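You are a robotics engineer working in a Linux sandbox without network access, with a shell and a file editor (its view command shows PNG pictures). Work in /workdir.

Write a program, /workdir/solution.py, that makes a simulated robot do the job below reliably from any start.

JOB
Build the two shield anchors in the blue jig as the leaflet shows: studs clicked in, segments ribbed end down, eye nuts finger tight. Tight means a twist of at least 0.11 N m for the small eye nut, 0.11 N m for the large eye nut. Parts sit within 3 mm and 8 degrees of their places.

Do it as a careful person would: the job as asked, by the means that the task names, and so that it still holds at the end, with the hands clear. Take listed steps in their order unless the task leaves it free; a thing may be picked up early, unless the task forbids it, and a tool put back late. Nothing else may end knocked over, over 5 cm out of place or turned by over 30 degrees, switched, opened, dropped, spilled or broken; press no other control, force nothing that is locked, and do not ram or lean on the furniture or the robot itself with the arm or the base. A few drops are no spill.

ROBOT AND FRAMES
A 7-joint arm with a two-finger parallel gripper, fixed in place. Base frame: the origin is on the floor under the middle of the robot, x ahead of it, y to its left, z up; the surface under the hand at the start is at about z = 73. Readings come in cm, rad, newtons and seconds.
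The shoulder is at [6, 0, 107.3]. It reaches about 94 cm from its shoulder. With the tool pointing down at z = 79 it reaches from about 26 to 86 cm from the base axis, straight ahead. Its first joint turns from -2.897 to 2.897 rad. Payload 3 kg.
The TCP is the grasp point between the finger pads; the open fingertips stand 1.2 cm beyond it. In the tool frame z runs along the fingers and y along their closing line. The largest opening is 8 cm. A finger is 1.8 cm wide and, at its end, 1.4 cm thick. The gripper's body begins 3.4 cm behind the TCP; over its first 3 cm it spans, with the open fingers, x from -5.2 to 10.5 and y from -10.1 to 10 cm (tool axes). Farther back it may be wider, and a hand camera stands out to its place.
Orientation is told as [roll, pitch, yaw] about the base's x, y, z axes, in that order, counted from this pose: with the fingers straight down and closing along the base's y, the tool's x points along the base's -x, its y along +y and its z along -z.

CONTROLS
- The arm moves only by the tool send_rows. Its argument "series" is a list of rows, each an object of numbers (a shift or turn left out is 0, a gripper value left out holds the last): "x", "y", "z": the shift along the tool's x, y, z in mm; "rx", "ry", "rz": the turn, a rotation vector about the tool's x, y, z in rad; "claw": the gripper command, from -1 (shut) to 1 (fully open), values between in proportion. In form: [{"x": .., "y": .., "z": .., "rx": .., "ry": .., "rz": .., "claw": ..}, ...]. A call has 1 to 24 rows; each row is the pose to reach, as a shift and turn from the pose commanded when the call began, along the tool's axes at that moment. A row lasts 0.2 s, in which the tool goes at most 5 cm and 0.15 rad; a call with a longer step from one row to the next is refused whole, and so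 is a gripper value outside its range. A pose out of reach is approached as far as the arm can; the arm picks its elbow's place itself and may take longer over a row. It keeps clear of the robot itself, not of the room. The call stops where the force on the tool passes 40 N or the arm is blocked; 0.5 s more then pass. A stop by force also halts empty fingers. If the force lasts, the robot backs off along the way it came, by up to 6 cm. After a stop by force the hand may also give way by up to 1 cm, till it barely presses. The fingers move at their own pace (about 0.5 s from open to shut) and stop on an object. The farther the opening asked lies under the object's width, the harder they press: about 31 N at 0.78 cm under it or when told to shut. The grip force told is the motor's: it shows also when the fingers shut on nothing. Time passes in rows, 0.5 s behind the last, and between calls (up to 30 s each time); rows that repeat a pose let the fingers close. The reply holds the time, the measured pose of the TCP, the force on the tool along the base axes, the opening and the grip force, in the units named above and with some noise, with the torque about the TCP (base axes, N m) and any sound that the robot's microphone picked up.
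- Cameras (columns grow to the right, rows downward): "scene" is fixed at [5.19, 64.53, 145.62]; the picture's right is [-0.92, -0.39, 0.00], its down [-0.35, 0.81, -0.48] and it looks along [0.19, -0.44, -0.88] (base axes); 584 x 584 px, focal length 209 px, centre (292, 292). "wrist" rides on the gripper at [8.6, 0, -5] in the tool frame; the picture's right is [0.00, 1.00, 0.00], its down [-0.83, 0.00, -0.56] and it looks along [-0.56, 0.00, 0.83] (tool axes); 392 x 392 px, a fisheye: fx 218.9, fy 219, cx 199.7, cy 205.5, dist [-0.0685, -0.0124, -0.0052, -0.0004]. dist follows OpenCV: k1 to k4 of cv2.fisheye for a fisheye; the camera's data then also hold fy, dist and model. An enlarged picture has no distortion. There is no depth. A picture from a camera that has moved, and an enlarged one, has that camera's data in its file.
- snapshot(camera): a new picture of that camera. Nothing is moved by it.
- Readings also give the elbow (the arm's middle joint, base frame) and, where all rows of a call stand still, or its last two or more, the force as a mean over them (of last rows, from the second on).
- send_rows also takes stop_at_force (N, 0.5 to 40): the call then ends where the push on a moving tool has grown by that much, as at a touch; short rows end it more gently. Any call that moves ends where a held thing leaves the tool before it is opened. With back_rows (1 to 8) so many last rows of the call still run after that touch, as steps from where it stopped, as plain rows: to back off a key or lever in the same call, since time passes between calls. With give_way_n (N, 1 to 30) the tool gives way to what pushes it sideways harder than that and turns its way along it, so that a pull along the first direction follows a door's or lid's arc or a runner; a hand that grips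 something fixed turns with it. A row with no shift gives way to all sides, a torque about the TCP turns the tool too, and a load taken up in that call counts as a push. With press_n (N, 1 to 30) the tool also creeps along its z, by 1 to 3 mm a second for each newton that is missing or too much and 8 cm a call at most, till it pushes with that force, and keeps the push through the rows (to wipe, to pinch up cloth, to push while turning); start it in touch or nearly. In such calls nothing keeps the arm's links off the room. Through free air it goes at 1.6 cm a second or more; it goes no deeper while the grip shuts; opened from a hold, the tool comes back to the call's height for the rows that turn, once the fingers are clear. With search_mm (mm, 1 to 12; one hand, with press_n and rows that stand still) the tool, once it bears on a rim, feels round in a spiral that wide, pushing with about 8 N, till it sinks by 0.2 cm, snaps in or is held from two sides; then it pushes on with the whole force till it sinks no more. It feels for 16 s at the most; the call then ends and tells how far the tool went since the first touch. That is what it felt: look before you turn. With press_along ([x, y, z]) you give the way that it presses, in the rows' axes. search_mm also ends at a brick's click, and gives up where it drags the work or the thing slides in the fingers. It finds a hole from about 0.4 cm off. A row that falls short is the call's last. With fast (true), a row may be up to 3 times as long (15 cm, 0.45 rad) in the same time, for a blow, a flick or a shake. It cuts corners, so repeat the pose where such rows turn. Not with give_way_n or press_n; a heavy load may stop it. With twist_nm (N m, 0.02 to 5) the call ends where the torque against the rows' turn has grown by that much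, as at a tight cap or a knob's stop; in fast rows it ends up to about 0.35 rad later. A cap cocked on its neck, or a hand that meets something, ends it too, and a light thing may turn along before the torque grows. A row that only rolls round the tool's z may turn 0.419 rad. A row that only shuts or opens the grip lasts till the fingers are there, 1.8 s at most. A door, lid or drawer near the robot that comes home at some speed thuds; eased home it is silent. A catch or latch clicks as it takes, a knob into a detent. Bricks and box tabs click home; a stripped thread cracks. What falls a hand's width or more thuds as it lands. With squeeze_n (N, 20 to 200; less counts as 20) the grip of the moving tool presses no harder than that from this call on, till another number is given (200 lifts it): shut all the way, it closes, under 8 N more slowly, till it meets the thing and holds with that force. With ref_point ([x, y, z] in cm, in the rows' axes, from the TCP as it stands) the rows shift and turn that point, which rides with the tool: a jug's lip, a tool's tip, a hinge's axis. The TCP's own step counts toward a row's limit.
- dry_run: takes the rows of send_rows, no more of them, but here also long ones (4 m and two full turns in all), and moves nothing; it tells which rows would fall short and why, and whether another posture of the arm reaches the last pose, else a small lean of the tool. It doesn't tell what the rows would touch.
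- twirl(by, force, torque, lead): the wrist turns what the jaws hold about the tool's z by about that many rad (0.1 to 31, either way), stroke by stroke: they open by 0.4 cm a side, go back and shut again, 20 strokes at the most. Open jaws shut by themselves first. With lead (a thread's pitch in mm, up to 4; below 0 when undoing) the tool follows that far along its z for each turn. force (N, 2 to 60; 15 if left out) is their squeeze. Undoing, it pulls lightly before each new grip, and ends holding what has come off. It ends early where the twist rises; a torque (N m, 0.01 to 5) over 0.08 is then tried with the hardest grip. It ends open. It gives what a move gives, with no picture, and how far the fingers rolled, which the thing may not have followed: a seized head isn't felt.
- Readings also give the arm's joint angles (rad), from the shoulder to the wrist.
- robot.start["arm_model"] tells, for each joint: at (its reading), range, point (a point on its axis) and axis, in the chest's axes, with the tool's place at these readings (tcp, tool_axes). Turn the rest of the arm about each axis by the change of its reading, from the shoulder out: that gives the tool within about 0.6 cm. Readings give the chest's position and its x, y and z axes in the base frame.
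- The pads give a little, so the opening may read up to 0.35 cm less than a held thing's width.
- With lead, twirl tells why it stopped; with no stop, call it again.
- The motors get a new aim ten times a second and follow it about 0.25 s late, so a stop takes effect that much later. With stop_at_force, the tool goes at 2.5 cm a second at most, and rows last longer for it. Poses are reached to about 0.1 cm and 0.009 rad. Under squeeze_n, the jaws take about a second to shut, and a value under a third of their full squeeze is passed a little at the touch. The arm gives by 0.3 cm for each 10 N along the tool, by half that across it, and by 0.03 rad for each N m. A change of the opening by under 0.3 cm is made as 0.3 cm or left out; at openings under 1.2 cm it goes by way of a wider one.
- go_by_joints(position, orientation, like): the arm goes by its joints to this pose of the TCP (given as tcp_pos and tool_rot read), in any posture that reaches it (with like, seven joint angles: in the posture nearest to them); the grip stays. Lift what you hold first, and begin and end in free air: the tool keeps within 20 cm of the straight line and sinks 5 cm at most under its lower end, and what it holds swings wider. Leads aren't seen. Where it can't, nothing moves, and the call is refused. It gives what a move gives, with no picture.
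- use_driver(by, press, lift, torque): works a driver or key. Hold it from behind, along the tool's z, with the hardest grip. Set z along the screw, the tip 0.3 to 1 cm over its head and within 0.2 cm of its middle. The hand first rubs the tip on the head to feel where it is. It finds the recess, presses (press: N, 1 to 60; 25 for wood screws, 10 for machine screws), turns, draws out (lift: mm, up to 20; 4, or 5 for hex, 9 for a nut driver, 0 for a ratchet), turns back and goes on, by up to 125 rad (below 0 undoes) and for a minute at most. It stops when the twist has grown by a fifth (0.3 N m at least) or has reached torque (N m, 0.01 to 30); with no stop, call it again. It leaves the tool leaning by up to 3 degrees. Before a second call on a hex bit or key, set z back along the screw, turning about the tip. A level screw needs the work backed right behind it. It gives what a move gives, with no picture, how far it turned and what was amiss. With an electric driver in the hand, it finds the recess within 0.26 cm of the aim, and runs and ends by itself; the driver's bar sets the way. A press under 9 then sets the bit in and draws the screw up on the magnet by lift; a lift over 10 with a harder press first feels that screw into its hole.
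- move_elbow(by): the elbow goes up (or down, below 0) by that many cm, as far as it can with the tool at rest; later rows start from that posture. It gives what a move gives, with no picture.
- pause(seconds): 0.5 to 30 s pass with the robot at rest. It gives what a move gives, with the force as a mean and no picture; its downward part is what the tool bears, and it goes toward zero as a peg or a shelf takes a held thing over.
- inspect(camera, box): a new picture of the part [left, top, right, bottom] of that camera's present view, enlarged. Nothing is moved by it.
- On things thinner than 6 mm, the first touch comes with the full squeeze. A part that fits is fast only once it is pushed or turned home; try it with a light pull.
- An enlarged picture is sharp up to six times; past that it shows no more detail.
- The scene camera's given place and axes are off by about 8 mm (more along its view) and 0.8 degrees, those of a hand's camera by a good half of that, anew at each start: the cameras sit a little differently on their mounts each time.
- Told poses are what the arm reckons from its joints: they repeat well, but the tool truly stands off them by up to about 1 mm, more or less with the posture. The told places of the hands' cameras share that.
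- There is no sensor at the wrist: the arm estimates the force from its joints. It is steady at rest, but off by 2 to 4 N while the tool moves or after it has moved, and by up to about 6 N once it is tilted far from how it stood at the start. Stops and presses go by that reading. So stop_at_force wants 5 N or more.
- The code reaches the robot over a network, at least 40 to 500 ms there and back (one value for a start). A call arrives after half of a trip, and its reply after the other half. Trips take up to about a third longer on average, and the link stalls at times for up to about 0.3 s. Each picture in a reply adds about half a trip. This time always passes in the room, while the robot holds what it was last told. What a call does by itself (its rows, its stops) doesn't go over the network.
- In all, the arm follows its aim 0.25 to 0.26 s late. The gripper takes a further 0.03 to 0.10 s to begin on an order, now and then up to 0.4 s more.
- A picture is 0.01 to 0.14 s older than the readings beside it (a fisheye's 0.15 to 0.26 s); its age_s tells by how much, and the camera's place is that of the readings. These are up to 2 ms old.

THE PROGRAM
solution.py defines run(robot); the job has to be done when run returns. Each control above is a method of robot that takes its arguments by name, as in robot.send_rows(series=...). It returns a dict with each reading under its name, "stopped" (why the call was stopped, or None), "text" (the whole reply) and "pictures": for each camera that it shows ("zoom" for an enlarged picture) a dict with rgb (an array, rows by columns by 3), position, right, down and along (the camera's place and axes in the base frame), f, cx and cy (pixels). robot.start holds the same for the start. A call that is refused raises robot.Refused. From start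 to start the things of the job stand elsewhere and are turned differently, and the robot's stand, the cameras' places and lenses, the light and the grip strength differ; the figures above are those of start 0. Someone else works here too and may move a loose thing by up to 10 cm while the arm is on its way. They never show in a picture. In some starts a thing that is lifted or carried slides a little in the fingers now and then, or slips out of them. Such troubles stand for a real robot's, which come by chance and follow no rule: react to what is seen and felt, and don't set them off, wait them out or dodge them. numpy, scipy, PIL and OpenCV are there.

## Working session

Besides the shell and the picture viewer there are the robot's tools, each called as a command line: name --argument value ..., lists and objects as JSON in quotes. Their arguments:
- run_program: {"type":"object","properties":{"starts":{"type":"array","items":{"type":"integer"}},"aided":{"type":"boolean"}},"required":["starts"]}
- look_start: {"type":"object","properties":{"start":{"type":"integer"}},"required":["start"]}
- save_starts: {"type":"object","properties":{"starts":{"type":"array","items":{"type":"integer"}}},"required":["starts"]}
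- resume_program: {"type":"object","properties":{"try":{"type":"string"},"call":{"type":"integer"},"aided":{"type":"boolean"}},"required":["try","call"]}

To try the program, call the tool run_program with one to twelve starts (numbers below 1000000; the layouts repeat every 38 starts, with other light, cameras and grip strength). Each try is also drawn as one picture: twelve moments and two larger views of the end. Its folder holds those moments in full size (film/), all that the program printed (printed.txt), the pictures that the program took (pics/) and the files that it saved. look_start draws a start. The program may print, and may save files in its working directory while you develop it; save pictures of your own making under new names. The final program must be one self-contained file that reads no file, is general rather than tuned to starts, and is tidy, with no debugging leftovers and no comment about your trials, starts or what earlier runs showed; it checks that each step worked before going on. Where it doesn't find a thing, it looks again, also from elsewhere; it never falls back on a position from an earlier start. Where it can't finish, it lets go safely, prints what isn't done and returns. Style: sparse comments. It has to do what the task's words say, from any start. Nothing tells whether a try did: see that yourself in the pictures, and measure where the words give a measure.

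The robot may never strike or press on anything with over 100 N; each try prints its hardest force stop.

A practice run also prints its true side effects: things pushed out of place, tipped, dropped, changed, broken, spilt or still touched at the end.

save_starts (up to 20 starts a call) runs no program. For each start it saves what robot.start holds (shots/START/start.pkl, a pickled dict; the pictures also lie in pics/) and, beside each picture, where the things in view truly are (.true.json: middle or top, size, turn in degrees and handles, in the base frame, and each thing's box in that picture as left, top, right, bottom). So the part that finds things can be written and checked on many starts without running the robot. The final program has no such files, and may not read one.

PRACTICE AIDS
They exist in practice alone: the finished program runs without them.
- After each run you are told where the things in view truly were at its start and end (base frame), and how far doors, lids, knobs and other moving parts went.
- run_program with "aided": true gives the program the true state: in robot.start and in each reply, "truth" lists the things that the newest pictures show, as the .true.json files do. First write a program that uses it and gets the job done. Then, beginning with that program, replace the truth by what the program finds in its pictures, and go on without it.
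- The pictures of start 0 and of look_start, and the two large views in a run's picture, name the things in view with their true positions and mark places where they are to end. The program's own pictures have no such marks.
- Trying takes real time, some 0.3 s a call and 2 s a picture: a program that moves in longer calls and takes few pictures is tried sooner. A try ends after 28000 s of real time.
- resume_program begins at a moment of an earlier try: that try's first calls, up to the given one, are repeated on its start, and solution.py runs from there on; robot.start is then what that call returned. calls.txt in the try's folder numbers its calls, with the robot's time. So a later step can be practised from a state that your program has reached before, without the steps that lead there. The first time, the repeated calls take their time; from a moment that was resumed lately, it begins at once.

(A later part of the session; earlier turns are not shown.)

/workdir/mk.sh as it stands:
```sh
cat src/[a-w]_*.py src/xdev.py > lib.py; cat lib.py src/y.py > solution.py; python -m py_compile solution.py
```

```bash
cd /workdir && cat src/f_find.py src/g_plan.py
```

```text
# ---------------------------------------------------------------- finding things

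SURE, SEEN, STILL_THERE = 0.68, 0.54, 0.4


def floor_grid(frame, xs, ys, step):
    x, y = np.meshgrid(np.arange(*xs, step), np.arange(*ys, step))
    return frame(np.dstack([x, y, 0 * x]))


def best_rectangle(mask, step, half, yaws, allowed):
    """The score, cell and yaw of the rectangle that stands out best in a map."""
    reach = int((norm(half) + 4) / step)
    u, v = np.meshgrid(*[np.arange(-reach, reach + 1) * step] * 2)
    found = []
    for yaw in yaws:
        beyond = np.maximum(np.abs(u * np.cos(yaw) + v * np.sin(yaw)) - half[0],
                            np.abs(v * np.cos(yaw) - u * np.sin(yaw)) - half[1])
        inside, around = beyond < 0, (beyond >= 0) & (beyond < 3)
        scores = cv2.filter2D(np.float32(mask), -1, inside / inside.sum() - around / around.sum()) * allowed
        found.append((scores.max(), np.unravel_index(scores.argmax(), scores.shape), yaw))
    return max(found)


def spot_jig(pictures, kin):
    """The jig's rough pose from its blue plate, with y pointing away from the robot."""
    cells = floor_grid(Pose((TABLE_Z + 1.5) * EZ), (-40, 100), (-90, 90), 0.5)
    found = []
    for picture in pictures:
        rgb = picture.sample(np.float32(picture.rgb), picture.pixels(cells)) + 4
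        blue = np.clip(4 * np.log(rgb[..., 2] / rgb[..., 0]) - 1, 0, 1) * picture.shows(cells)
        score, cell, yaw = best_rectangle(blue, 0.5, (10.5, 3.8), np.arange(36) * 5 * DEG,
                                          np.abs(kin.radius(cells) - 58) < 28)
        if score > 0.15:
            points = cells[blue > min(0.5, blue.max() / 2)]
            points = points[np.all(np.abs(Pose(cells[cell], rot(yaw * EZ)).local(points)) < (18, 7, 1), 1)]
            middle, sides, angle = cv2.minAreaRect(np.float32([cells[cell], *points])[:, :2].copy())
            yaw = (angle + 90 * (sides[0] < sides[1])) * DEG
            yaw += np.pi * (np.sin(kin.bearing(middle) - yaw) < 0)
            found.append(Body(JIG, Pose((*middle, TABLE_Z), rot(yaw * EZ)), score))
    return best_of(found) if found else None


def find_boards(frame, pictures):
    cells = floor_grid(frame, BENCH_X, BENCH_Y, 0.5)
    warmth = np.ma.median(np.ma.array([p.sample(p.tones, p.pixels(cells))[..., 1:].sum(-1) for p in pictures],
                                      mask=[~p.shows(cells) for p in pictures]), axis=0)
    wood = np.clip(4 * (warmth - np.ma.median(warmth)) - 0.5, 0, 1).filled(0)
    boards = []
    for shape, side in zip(BOARDS, (-1, 1)):
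        _, cell, yaw = best_rectangle(wood, 0.5, (11.5, 11), np.arange(-45, 45, 3) * DEG,
                                      frame.local(cells)[..., 0] * side > 0)
        guesses = [Body(shape, Pose(cells[cell], frame.R @ rot((yaw + (quarter + fine) * DEG) * EZ)))
                   for quarter in (0, 90, 180, 270) for fine in (-4, -2, 0, 2, 4)]
        views = [p for p in pictures if p.shows(cells[cell], -100)]
        boards.append(search(guesses, views, grid((2.4, 2.4, 0), 0.3), (1, 1, 0.05, 0.002, 0.002, 0.05), keep=2))
    return boards


def find_leaflet(frame, pictures):
    guesses = [Body(LEAFLET, frame @ Pose((0, 22, 0.7), rot(yaw * DEG * EZ) @ rot(60 * DEG * EX)))
               for yaw in range(-21, 22, 3)]
    return search(guesses, pictures, grid((20, 10, 0), 0.5) @ frame.R.T, (1, 1, 0.2, 0.02, 0.01, 0.05), axes=frame.R)


def find_chest(frame, pictures):
    guess = Body(CHEST, frame @ Pose(CHEST_CORNER))
    return search([guess], pictures, grid((2, 3, 1), 0.25) @ frame.R.T, (1, 1, 0.3, 0.002, 0.002, 0.01))


def home_places(board, shape):
    """Where a part stands in its holder."""
    places = {"stud": [(7.5, 8, BOARD_TOP)], "washer": [(7, 0, BOARD_TOP + 0.8)],
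              "segment": [(x, 8.1 - shape.middle[0], BOARD_TOP) for x in SLOTS_X]}
    return [board.pose @ Pose(p, rot(90 * DEG * EZ)) for p in places.get(shape.kind, [])]


def resting(shape, R):
    return Pose((*-(R @ shape.middle)[:2], -(shape.points @ R[2]).min()), R)


def rests(shape, oddness):
    """The usual (0), overturned (1) or propped up (2) poses of a part on the ground, its middle over the origin."""
    ways = {"stud": ([], [(0, 0), (92.5, 0)], [(72, 0), (112, 0)]),
            "segment": ([(0, 0)], [(90, 90), (88, -90)], [(66, 90), (66, -90), (114, 90), (114, -90), (90, -50), (90, -130)]),
            "band": ([(0, 0)], [(90, 0), (30, 0)], [(15, 0), (45, 0), (65, 0)]),
            "ferrule": ([(0, 0)], [(180, 0), (90, 0), (30, 0)], [(55, 0), (75, 0), (120, 0), (150, 0)]),
            "washer": ([(0, 0)], [(20, 0)], [(10, 0), (35, 0), (55, 0)]),
            "eye nut": ([(106, 0)], [(0, 0), (122, 0)], [(70, 0), (90, 0), (106, 22), (106, -22), (20, 0)])}
    for tilt, roll in ways[shape.kind][oddness]:
        count = 36 if shape.height > 7.3 and tilt else 20 if tilt or shape.kind not in ROUND else 1
        for turn in spins(count):
            yield resting(shape, turn.R @ rot(tilt * DEG * EX) @ rot(roll * DEG * EZ))


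def lay_downs(shape):
    """Sets of poses in which a part can be put down, the handiest first."""
    ways = {"stud": [[0 * EY], [92.5 * EY, -92.5 * EY]], "segment": [[0 * EY], [-90 * EY, 88 * EY]],
            "eye nut": [[106 * EX, -106 * EX], [0 * EX]], "ferrule": [[0 * EY], [103 * EY, -103 * EY], [180 * EY]]}
    return [[resting(shape, turn.R @ rot(tilt * DEG)) for tilt in tilts for turn in spins(12)]
            for tilts in ways.get(shape.kind, [[0 * EY]])]


def ground(fixed, points):
    """The points moved onto the table, or onto the plate or rack that is there."""
    cells = np.c_[points[:, :2], np.full(len(points), fixed[0].pose.p[2])]
    heights = np.zeros(len(cells))
    for body, height in itertools.product(fixed[:3], (BOARD_TOP, PLATE_TOP, RACK_TOP)):
        heights[body.distance(cells + (height - 0.25) * EZ) < 0] = height
    return cells + heights[:, None] * EZ


def levelled(body, fixed):
    """A body that is nearly level, and nearly on the ground, is taken to be quite so."""
    pose = body.pose
    for up in (pose.z, -pose.z, *[pose.R[:, 0]] * (body.shape.kind == "segment")):
        if up[2] > np.cos(6 * DEG):
            pose = pose.turned(turn_onto(up, EZ), body.middle)
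    points = pose(body.shape.points)
    gap = np.min(points[:, 2] - ground(fixed, points)[:, 2])
    lift = -gap if abs(gap) < 0.3 else max(fixed[0].pose.p[2] - points[:, 2].min(), 0)
    return Body(body.shape, pose.shifted(lift * EZ), body.score)


def centred(held, gripped):
    """A body in the tool frame as the fingers square it up when they close on its point gripped."""
    R = held.pose.R
    if held.shape.kind in ROUND:
        R = R @ rot(np.arctan2(-R[1, 0], R[1, 1]) * EZ)
    if held.shape.kind == "eye nut" and abs(R[1, 0]) > 0.7:
        R = turn_onto(R[:, 2], R[:, 2] * (1, 0, 1)) @ R
    else:
        across = R[:, np.abs(R[1]).argmax()]
        R = turn_onto(across, across * EY) @ R
    return Body(held.shape, Pose(held.pose(gripped) * (1, 0, 1) - R @ gripped, R))


def rest_variants(body):
    """The body, and the ways in which it may be propped up on an edge."""
    if body.shape.kind in ("stud", "segment"):
        if body.pose.z[2] > 0.9:
            return [body.turned(a * DEG * EZ) for a in ((0, -12, 12) if body.shape.kind == "segment" else (0,))]
        across = unit(np.cross(body.pose.z, EZ))
        return [Body(body.shape, body.pose.shifted(abs(tilt) / 25 * EZ)).turned((tilt * across + yaw * EZ) * DEG)
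                for tilt in (0, -9, 9, -18, 18) for yaw in (0, -4, 4, -8, 8)]
    tilt = (14 if body.shape.kind == "eye nut" else 22) * DEG
    return [body] + [body.turned(tilt * heading(a)) for a in np.arange(8) * np.pi / 4]


def lookalikes(body):
    """The body the other way round, where that has much the same outline."""
    if body.shape.kind == "ferrule":
        return [body.turned(np.pi * body.pose.R[:, 0])]
    if body.shape.kind == "segment":
        return [body.turned(np.pi * axis) for axis in body.pose.R.T[:1 if body.pose.z[2] > 0.9 else 3]]
    return []


def rest_spread(body):
    standing = body.shape.kind in ("stud", "segment") and body.pose.z[2] > 0.99
    return (0.4, 0.4, 0.06, 0.012, 0.012, 0.3) if standing else (0.4, 0.4, 0.2, 0.15, 0.15, 0.2)


def busy_places(pictures, cells, limit):
    """Places on the ground where something seems to lie, the plainest first."""
    logs = np.ma.array([np.ma.log(picture.clutter(cells + EZ) + 0.02) for picture in pictures])
    busy = np.ma.exp(logs.mean(0)).filled(0)
    left = busy.copy()
    while left.max() > limit:
        peak = cells[np.unravel_index(left.argmax(), left.shape)]
        centre = cells[(norm(cells - peak) < 5.5) & (left > limit)].mean(0)
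        centre = centre if norm(centre - peak) < 3 else peak
        left[norm(cells - centre) < 4.5] = 0
        yield centre


def sightings(shape, oddness, pictures, cells, count):
    """Rough poses on the ground cells at which the pictures suggest the part."""
    poses = list(rests(shape, oddness))
    votes, seen = np.zeros((len(poses), len(cells))), np.full((len(poses), len(cells)), 20.0)
    for picture in pictures:
        shown = np.flatnonzero(picture.shows(cells, -10))
        if len(shown):
            centre = cells[shown].mean(0)
            for k, pose in enumerate(poses):
                points, tangents = thin(*shape.edges(pose.local(picture.pose.p - centre)), 50)
                more = picture.votes(pose(points) + centre, tangents @ pose.R.T, cells[shown] - centre, 0.2)
                votes[k, shown] += more[0]
                seen[k, shown] += more[1]
    scores = votes / seen
    for _ in range(count * bool(poses)):
        k, cell = np.unravel_index(scores.argmax(), scores.shape)
        yield Body(shape, poses[k].shifted(cells[cell]), scores[k, cell])
        alike = [norm(rotvec(pose.R @ poses[k].R.T)) < 1.6 for pose in poses]
        scores[np.ix_(alike, norm(cells - cells[cell]) < 2)] = 0


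def settle(guess, pictures, others):
    """The best fit near a rough pose, or near one that looks like it."""
    def refine(body):
        spread = rest_spread(body)
        body = search(rest_variants(body), pictures, grid((0.45, 0.45, 3 * spread[2]), 0.15), spread, others, keep=2)
        return best_of([body, fit(body, pictures, spread, others)])

    found = refine(guess)
    rivals = map(refine, lookalikes(found) if STILL_THERE < found.score < 0.75 else [])
    return max([found, *rivals], key=lambda body: body.score + 0.03 * (body is found))


def looks_right(body, pictures, others, table_warmth):
    colours = [colour for colour in (picture.colour(body, others) for picture in pictures) if colour]
    brightness, warmth = np.mean(colours or [(0, 0)], 0) - (0, table_warmth)
    return {"bronze": warmth > 0.1, "black": brightness < -0.3 and warmth < 0.3,
            "steel": brightness > -0.45 and warmth < 0.3}[body.shape.finish]


def overlap(part, other):
    """Whether a part claims the room of another body."""
    if norm(part.middle - other.middle) > part.shape.reach + other.shape.reach:
        return False
    if other.shape.kind not in PARTS[0]:
        return np.mean(other.distance(part.points + 0.2 * EZ) < -0.1) > 0.05
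    return norm(part.middle - other.middle) < 1 or max(np.mean(part.distance(other.points) < 0.05),
                                                       np.mean(other.distance(part.points) < 0.05)) > 0.1


# ---------------------------------------------------------------- planning

SAFE_HEIGHT = 16.5
PAD_MIDDLE, PAD_HALF = 0.32, 0.88
BACK_OFF = Pose(-4.5 * EZ)
DRAG, CARRY, FIT = range(3)

Grasp = collections.namedtuple("Grasp", "pose width slack use cost")
Station = collections.namedtuple("Station", "cost index pose hover q")
Pick = collections.namedtuple("Pick", "cost part station grasp opening squeeze floor low")


class Relief:
    """The heights of all things on the table, widened by each of the margins."""
    CELL = 0.15
    MARGINS = (0.15, 0.3, 0.6, 1.2, 2.4)

    def __init__(self, frame, bodies):
        self.frame = frame @ Pose((-72, -40, 0))
        self.size = np.int32(np.array([144, 100]) / self.CELL)
        heights = np.zeros(self.size.prod(), "f4")
        for body in bodies:
            np.maximum.at(heights, *self.cells(body.points))
        layers = [heights.reshape(self.size)]
        for growth in np.diff([0, *self.MARGINS]):
            reach = round(growth / self.CELL)
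            disc = norm(grid((reach, reach), 1)).reshape(2 * reach + 1, -1) < reach + 0.45
            layers.append(cv2.dilate(layers[-1], np.uint8(disc)))
        self.heights = np.reshape(layers[1:], (len(self.MARGINS), -1))

    def cells(self, points):
        local = np.float32(self.frame.local(points))
        cell = np.clip(np.int32(local[..., :2] / self.CELL), 0, self.size - 1)
        return cell[..., 0] * self.size[1] + cell[..., 1], local[..., 2]

    def depths(self, points):
        """For each margin, how far each point lies under the relief."""
        cells, z = self.cells(points)
        return self.heights[:, cells] - z


@functools.cache
def grasps(shape):
    """Tool poses in the part's frame. Slack is how far the fingers may be raised off an obstacle."""
    found = []

    def add(leans, turns, at, edge, width, slack, cost=0.0, use=FIT, frame=Pose()):
        for lean, turn in itertools.product({s * a * DEG for a in leans for s in (-1, 1)}, turns):
            R = rot(turn * DEG * EZ) @ rot(lean * EY) @ TOOL_DOWN
            pad = np.array([at[0], 0, at[1] + edge * PAD_HALF * (abs(np.cos(lean)) + abs(np.sin(lean)))])
            found.append(Grasp(frame @ Pose(pad - PAD_MIDDLE * R[:, 2], R), width, slack, use,
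                               cost + 1.5 * abs(abs(lean) - leans[0] * DEG)))

    leans, level = (0, 8, 15, 22, 30, 38, 45, 60, 75, 90), (90, 75, 105, 60, 120, 45, 135, 30, 150)
    if shape.kind == "stud":
        add(leans, [0], (0, shape.height - 1.9), 0, 2 * shape.rim, 0.5)
        add((90, 75, 60), [0], (0, shape.height - 4.0), 0, 2 * shape.rim, 0.5, 1.2)
        add(level, [0], (0, 4.5), 0, 2 * shape.rim, 0.5, 1.2, CARRY)
    elif shape.kind == "segment":
        corner, back = shape.rim * heading(SEGMENT_HALF), shape.inner * np.cos(SEGMENT_HALF)
        add(leans[:-1], (0, 180), (corner[0] + 0.2, shape.height - 1.15), 1, 2 * corner[1], 0.3)
        add([90], (0, 180), (corner[0], shape.height - 1.35), 1, 2 * corner[1], 0.75, 1.2)
        for skew in (0, -12, 12):
            add(leans, (90 + skew, 270 + skew), ((back + shape.rim) / 2, shape.height - 2), 1,
                shape.rim - back + abs(skew) / 100, 0.5, 1 + abs(skew) / 6, CARRY)
        for height, cost in ((4.8, 1), (1.7, 1.6), (shape.height - 1.5, 1.6)):
            add(level[:7], (0, 180), (corner[0], height), 0, 2 * corner[1], 0.9, cost, CARRY)
    elif shape.kind == "eye nut":
        u = shape.unit
        add(leans[:5], (0, 180), (0, 6.1 * u - PAD_MIDDLE), 0, 1.6 * u, 0)
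        for slant in (0, -12, 12, -24, 24):
            eye = Pose(3.56 * u * EZ, rot(slant * DEG * EY))
            add(level, (90, 270), (0, 0), 0, 7.3 * u, 0.6, abs(slant) / 20, CARRY if slant else FIT, eye)
        for side in (-1, 1):
            collar = Pose(0.8 * u * EZ, rot(side * 90 * DEG * EX))
            add(leans[:7], (0, 180), (0, 0.9 * u), 1, 1.6 * u, 0.4, 1, CARRY, collar)
        add((*level, 165), (90, 270), (0, u), -1, 2 * shape.rim, 0.5, 3, DRAG if shape.size else CARRY)
    else:
        lowest, slack = (-0.5, 0.7) if shape.kind == "washer" else (0.2, 0.35)
        add(leans, [0], (0, lowest), 1, 2 * shape.rim, slack)
        add((180, 165, 150, 135), [0], (0, shape.height - lowest), -1, 2 * shape.rim, slack, 0, CARRY)
    return sorted(found, key=lambda grasp: grasp.cost)


def placed(poses, points):
    return np.array([pose(points) for pose in poses])


class Planner:
    PALM = np.concatenate([box.surface(1.1) for box in Hand.BODY])
    BALL = np.array([-EZ, *[np.cos(a) * heading(k * np.pi / 4) - np.sin(a) * EZ for a in (0, 0.8) for k in range(8)]])
    FINGER_COSTS = np.array([2.0, 0.8, 0.0])
    PALM_COSTS = np.array([0.0, 0.4, 1.2, np.inf])

    def __init__(self, kin, frame, bodies):
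        self.kin, self.frame, self.relief = kin, frame, Relief(frame, bodies)

    def palm_costs(self, poses):
        depths = self.relief.depths(placed(poses, self.PALM))[2:].max(-1)
        return self.PALM_COSTS[np.sum(depths > -0.45, 0)]

    def links_clear(self, q):
        _, R, joints, axes = self.kin.forward(q)
        elbow, wrist, last = joints[:, 3], joints[:, 5], joints[:, 6]
        balls = [(wrist + part * (elbow - wrist), 6.5) for part in (0, 0.15, 0.3, 0.5)]
        balls += [(wrist + side * 7 * axes[:, 5], 5.5) for side in (-1, 1)]
        balls += [(last + along * R[:, :, 2], 5.0) for along in (-3, -7, -11.5)]
        points = np.concatenate([centre[:, None] + radius * self.BALL for centre, radius in balls], 1)
        return self.relief.depths(points)[-1].max(-1) < -1

    def station(self, poses, load, costs=0.0, back_off=False):
        """The cheapest of the tool poses that can be reached straight down from a safe height."""
        costs = costs + self.palm_costs(poses)
        if back_off:
            costs = costs + self.palm_costs([pose @ BACK_OFF for pose in poses])
        indices = np.flatnonzero(np.isfinite(costs))
        if not len(indices):
            return None
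        poses = [poses[k] for k in indices]
        q, strain = self.kin.postures(poses)
        hovers = [x.shifted(max(self.frame.p[2] + SAFE_HEIGHT - x(load)[:, 2].min(), 4) * EZ) for x in poses]
        q_hover, ok = self.kin.solve(hovers, q)
        if back_off:
            ok &= self.kin.solve([pose @ BACK_OFF for pose in poses], q)[1]
        total = np.where(ok & self.links_clear(q), costs[indices] + (strain + self.kin.strain(q_hover)) / 2, np.inf)
        k = total.argmin()
        return Station(total[k], indices[k], poses[k], hovers[k], q_hover[k]) if np.isfinite(total[k]) else None

    def take(self, part, grasp):
        """The best way to come down on the part with this grasp."""
        turns = spins(24 if part.shape.kind in ROUND else 1)
        poses = [part.pose @ turn @ grasp.pose for turn in turns]
        poses = [pose for pose in poses if pose.z[2] < 0.1 and abs(pose.R[2, 1]) < 0.6]
        if not poses:
            return None
        openings = [grasp.width + gap for gap in (2.0, 1.2, 0.8)]
        depths = [self.relief.depths(placed(poses, Hand(opening).points))[:3].max(-1) for opening in openings]
        depths = np.concatenate(depths) + 0.1
        lifts = np.maximum(depths, 0)
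        costs = np.where(lifts <= grasp.slack, 2 * lifts + np.tile(self.FINGER_COSTS, 3)[:, None], np.inf)
        choice = costs.argmin(0)
        depths = depths[choice, np.arange(len(poses))]
        poses = [pose.shifted(max(depth, 0) * EZ) for pose, depth in zip(poses, depths)]
        tilts = [2 * abs(pose.R[2, 1]) for pose in poses]
        station = self.station(poses, Hand(8).points, costs.min(0) + tilts)
        if not station:
            return None
        depth = depths[station.index]
        squeeze = 20 if part.shape.kind == "segment" and part.pose.z[2] > 0.9 else 200
        return Pick(grasp.cost + station.cost, part, station, grasp, openings[choice[station.index] // 3],
                    squeeze, station.pose.p[2] + min(depth, 0), depth > 0.5)

    def put(self, held, seats):
        """The best way to bring a held body, given in the tool frame, to one of the seats."""
        poses = [seat @ held.pose.inv() for seat in seats]
        return self.station(poses, np.r_[held.points, Hand(8).points], back_off=True)

    def plan(self, part, seats=None, use=CARRY, failed=()):
        """The cheapest pick of the part that also serves to bring it to one of the seats."""
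        best = None
        for grasp in grasps(part.shape):
            handicap = 0.3 * failed.count(grasp) ** 2
            if grasp.use < use or (best and grasp.cost + handicap >= best.cost):
                continue
            pick = self.take(part, grasp)
            if pick and (not best or pick.cost + handicap < best.cost):
                put = seats and self.put(Body(part.shape, grasp.pose.inv()), seats)
                cost = pick.cost + handicap + (put.cost if put else np.inf if seats else 0)
                if cost < (best.cost if best else np.inf):
                    best = pick._replace(cost=cost)
        return best

    def drags(self, pick):
        """Level shifts along which the gripped part and the hand stay clear, those toward the robot first."""
        start = pick.station.pose
        load = np.r_[start.local(pick.part.points[::3]), Hand(pick.grasp.width).points]
        shifts = [length * heading(k * np.pi / 8) for k in range(16) for length in (3, 6, 9)]
        for shift in sorted(shifts, key=lambda shift: abs(self.kin.radius(start.p + shift) - 56)):
            way = [start.shifted(part * shift + 0.4 * EZ) for part in np.linspace(0.2, 1, 9)]
            q, strain = self.kin.postures(way)
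            if self.relief.depths(placed(way, load))[0].max() < 0 and self.links_clear(q).all():
                if np.isfinite(strain + self.palm_costs(way)).all():
                    yield shift

    def free_spots(self, count):
        """Places on the table with the most room around them, in easy reach."""
        cells = floor_grid(self.frame, (-34, 44), (-24, 22), 1.0)
        free = self.relief.depths(cells)[2] < 0.3
        room = ndimage.distance_transform_edt(np.pad(free, 1))[1:-1, 1:-1]
        merit = np.minimum(room, 9) - 0.5 * np.maximum(np.abs(self.kin.radius(cells) - 56) - 14, 0)
        for _ in range(count):
            spot = cells[np.unravel_index(merit.argmax(), merit.shape)]
            merit[norm(cells - spot) < 6] = -np.inf
            yield spot

    def intrusion(self, postures, load):
        """How far the hand and its load come into the widest relief on the joints' way."""
        q = np.concatenate([np.linspace(a, b, 20) for a, b in zip(postures, postures[1:])])
        poses = [Pose(p, R) for p, R in zip(*self.kin.forward(q)[:2])]
        depths = self.relief.depths(placed(poses, np.r_[self.PALM, load]))[2:].max(-1)
        allowed = np.maximum(depths[:, [0, -1]].max(1, keepdims=True) + 0.2, -1.5)
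        return max((depths - allowed).max(), 0) + 3 * (not self.links_clear(q).all())

    def route(self, start, goal, load):
        """Postures from start to goal, by way of higher and nearer ones where the direct way isn't clear."""
        routes = [[start, goal]]
        ends = [self.kin.pose(q) for q in routes[0]]
        hub = self.frame((0, -8, 0))
        for rise, inward in ((5, 0.0), (5, 0.15), (10, 0.05), (10, 0.3), (18, 0.3), (18, 0.7)):
            if not self.intrusion(routes[-1], load):
                return routes[-1]
            vias = [end.shifted(rise * EZ + inward * (hub - end.p) * (1, 1, 0)) for end in ends]
            routes.append([start, *self.kin.solve(vias, routes[0])[0], goal])
        return min(routes, key=lambda route: self.intrusion(route, load))
```

```bash
cd /workdir && ./mk.sh && cat sumlog.py && cat tx.py
```

```text
import sys,re,glob
for r in sys.argv[1:]:
    print('==',r); out=''
    for l in open(f'runs/{r}/log.txt'):
        n,l=l.rstrip().split('] ',1); l=l.strip(); w=l.split()
        if w[0]=='pick': m=re.match(r'pick (\w)\w+ (\w{3}).*?\[(.*?)\] cost (\S+) open (\S+) low (\d) lean (\d+)',l); out+=f"\n{n[1:]} {m[1]}{m[2]} c{m[4]} l{m[7]}"
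        elif w[0]=='review': out+=' r'+w[1].lstrip('0.')
        elif w[0]=='held': out+=' h'+w[2][2:]+('!' if re.search(r'\] \[.*?(\d\d|[4-9])\..*?\]',l.split('err')[0]) else '')
        elif w[0] in('lower','press'): out+=f' {w[0][0].upper()}{w[1]}'
        elif w[0]=='confirm': out+=f' C{w[1][0]}{w[2][2:]}'
        elif w[0]=='roll': out+=f' t{w[1]}'+('s' if 'stopped' in l else '')
        elif w[0]=='sunk': out+=f' S{w[1][0]}{w[2]}'
        elif w[0] in('nut','fixed','gauge'): pass
        elif w[0]=='collect:': out+=' <'+l[9:].split(' cpu')[0]+l.split('wrong')[1][:150]+'>'
        else: out+=' '+l[:80]
    print(out)
import sys,re
r,a,b=sys.argv[1],int(sys.argv[2]),int(sys.argv[3])
for blk in open(f'runs/{r}/texts.txt').read().split('# ')[1:]:
    L=blk.split('\n'); n=int(L[0].split()[0])
    if a<=n<=b:
        g=lambda k:[l.split(': ',1)[1] for l in L if l.startswith(k)][0].replace(', ',' ')
        h=L[0].replace("'",'').replace(', ',' ').replace('send_rows ','').replace(': ',':')
        if 'go_by' in h: h=f'{n} joints'
        h=re.sub(r'press_along:\[.*?\]','',h); h=re.sub(r' r?[xyz]:-?0\.0\b(?!\d)','',h)
        ex=[l[:90] for l in L[1:] if l and not l.startswith(('t:','tcp','tool_','wrist','moment','grip','joint','elbow','chest'))]
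        print(h,'t',g('t:'),g('tcp_pos'),'F',g('wrist_force'),'w',g('gripper_w'),*ex)
```

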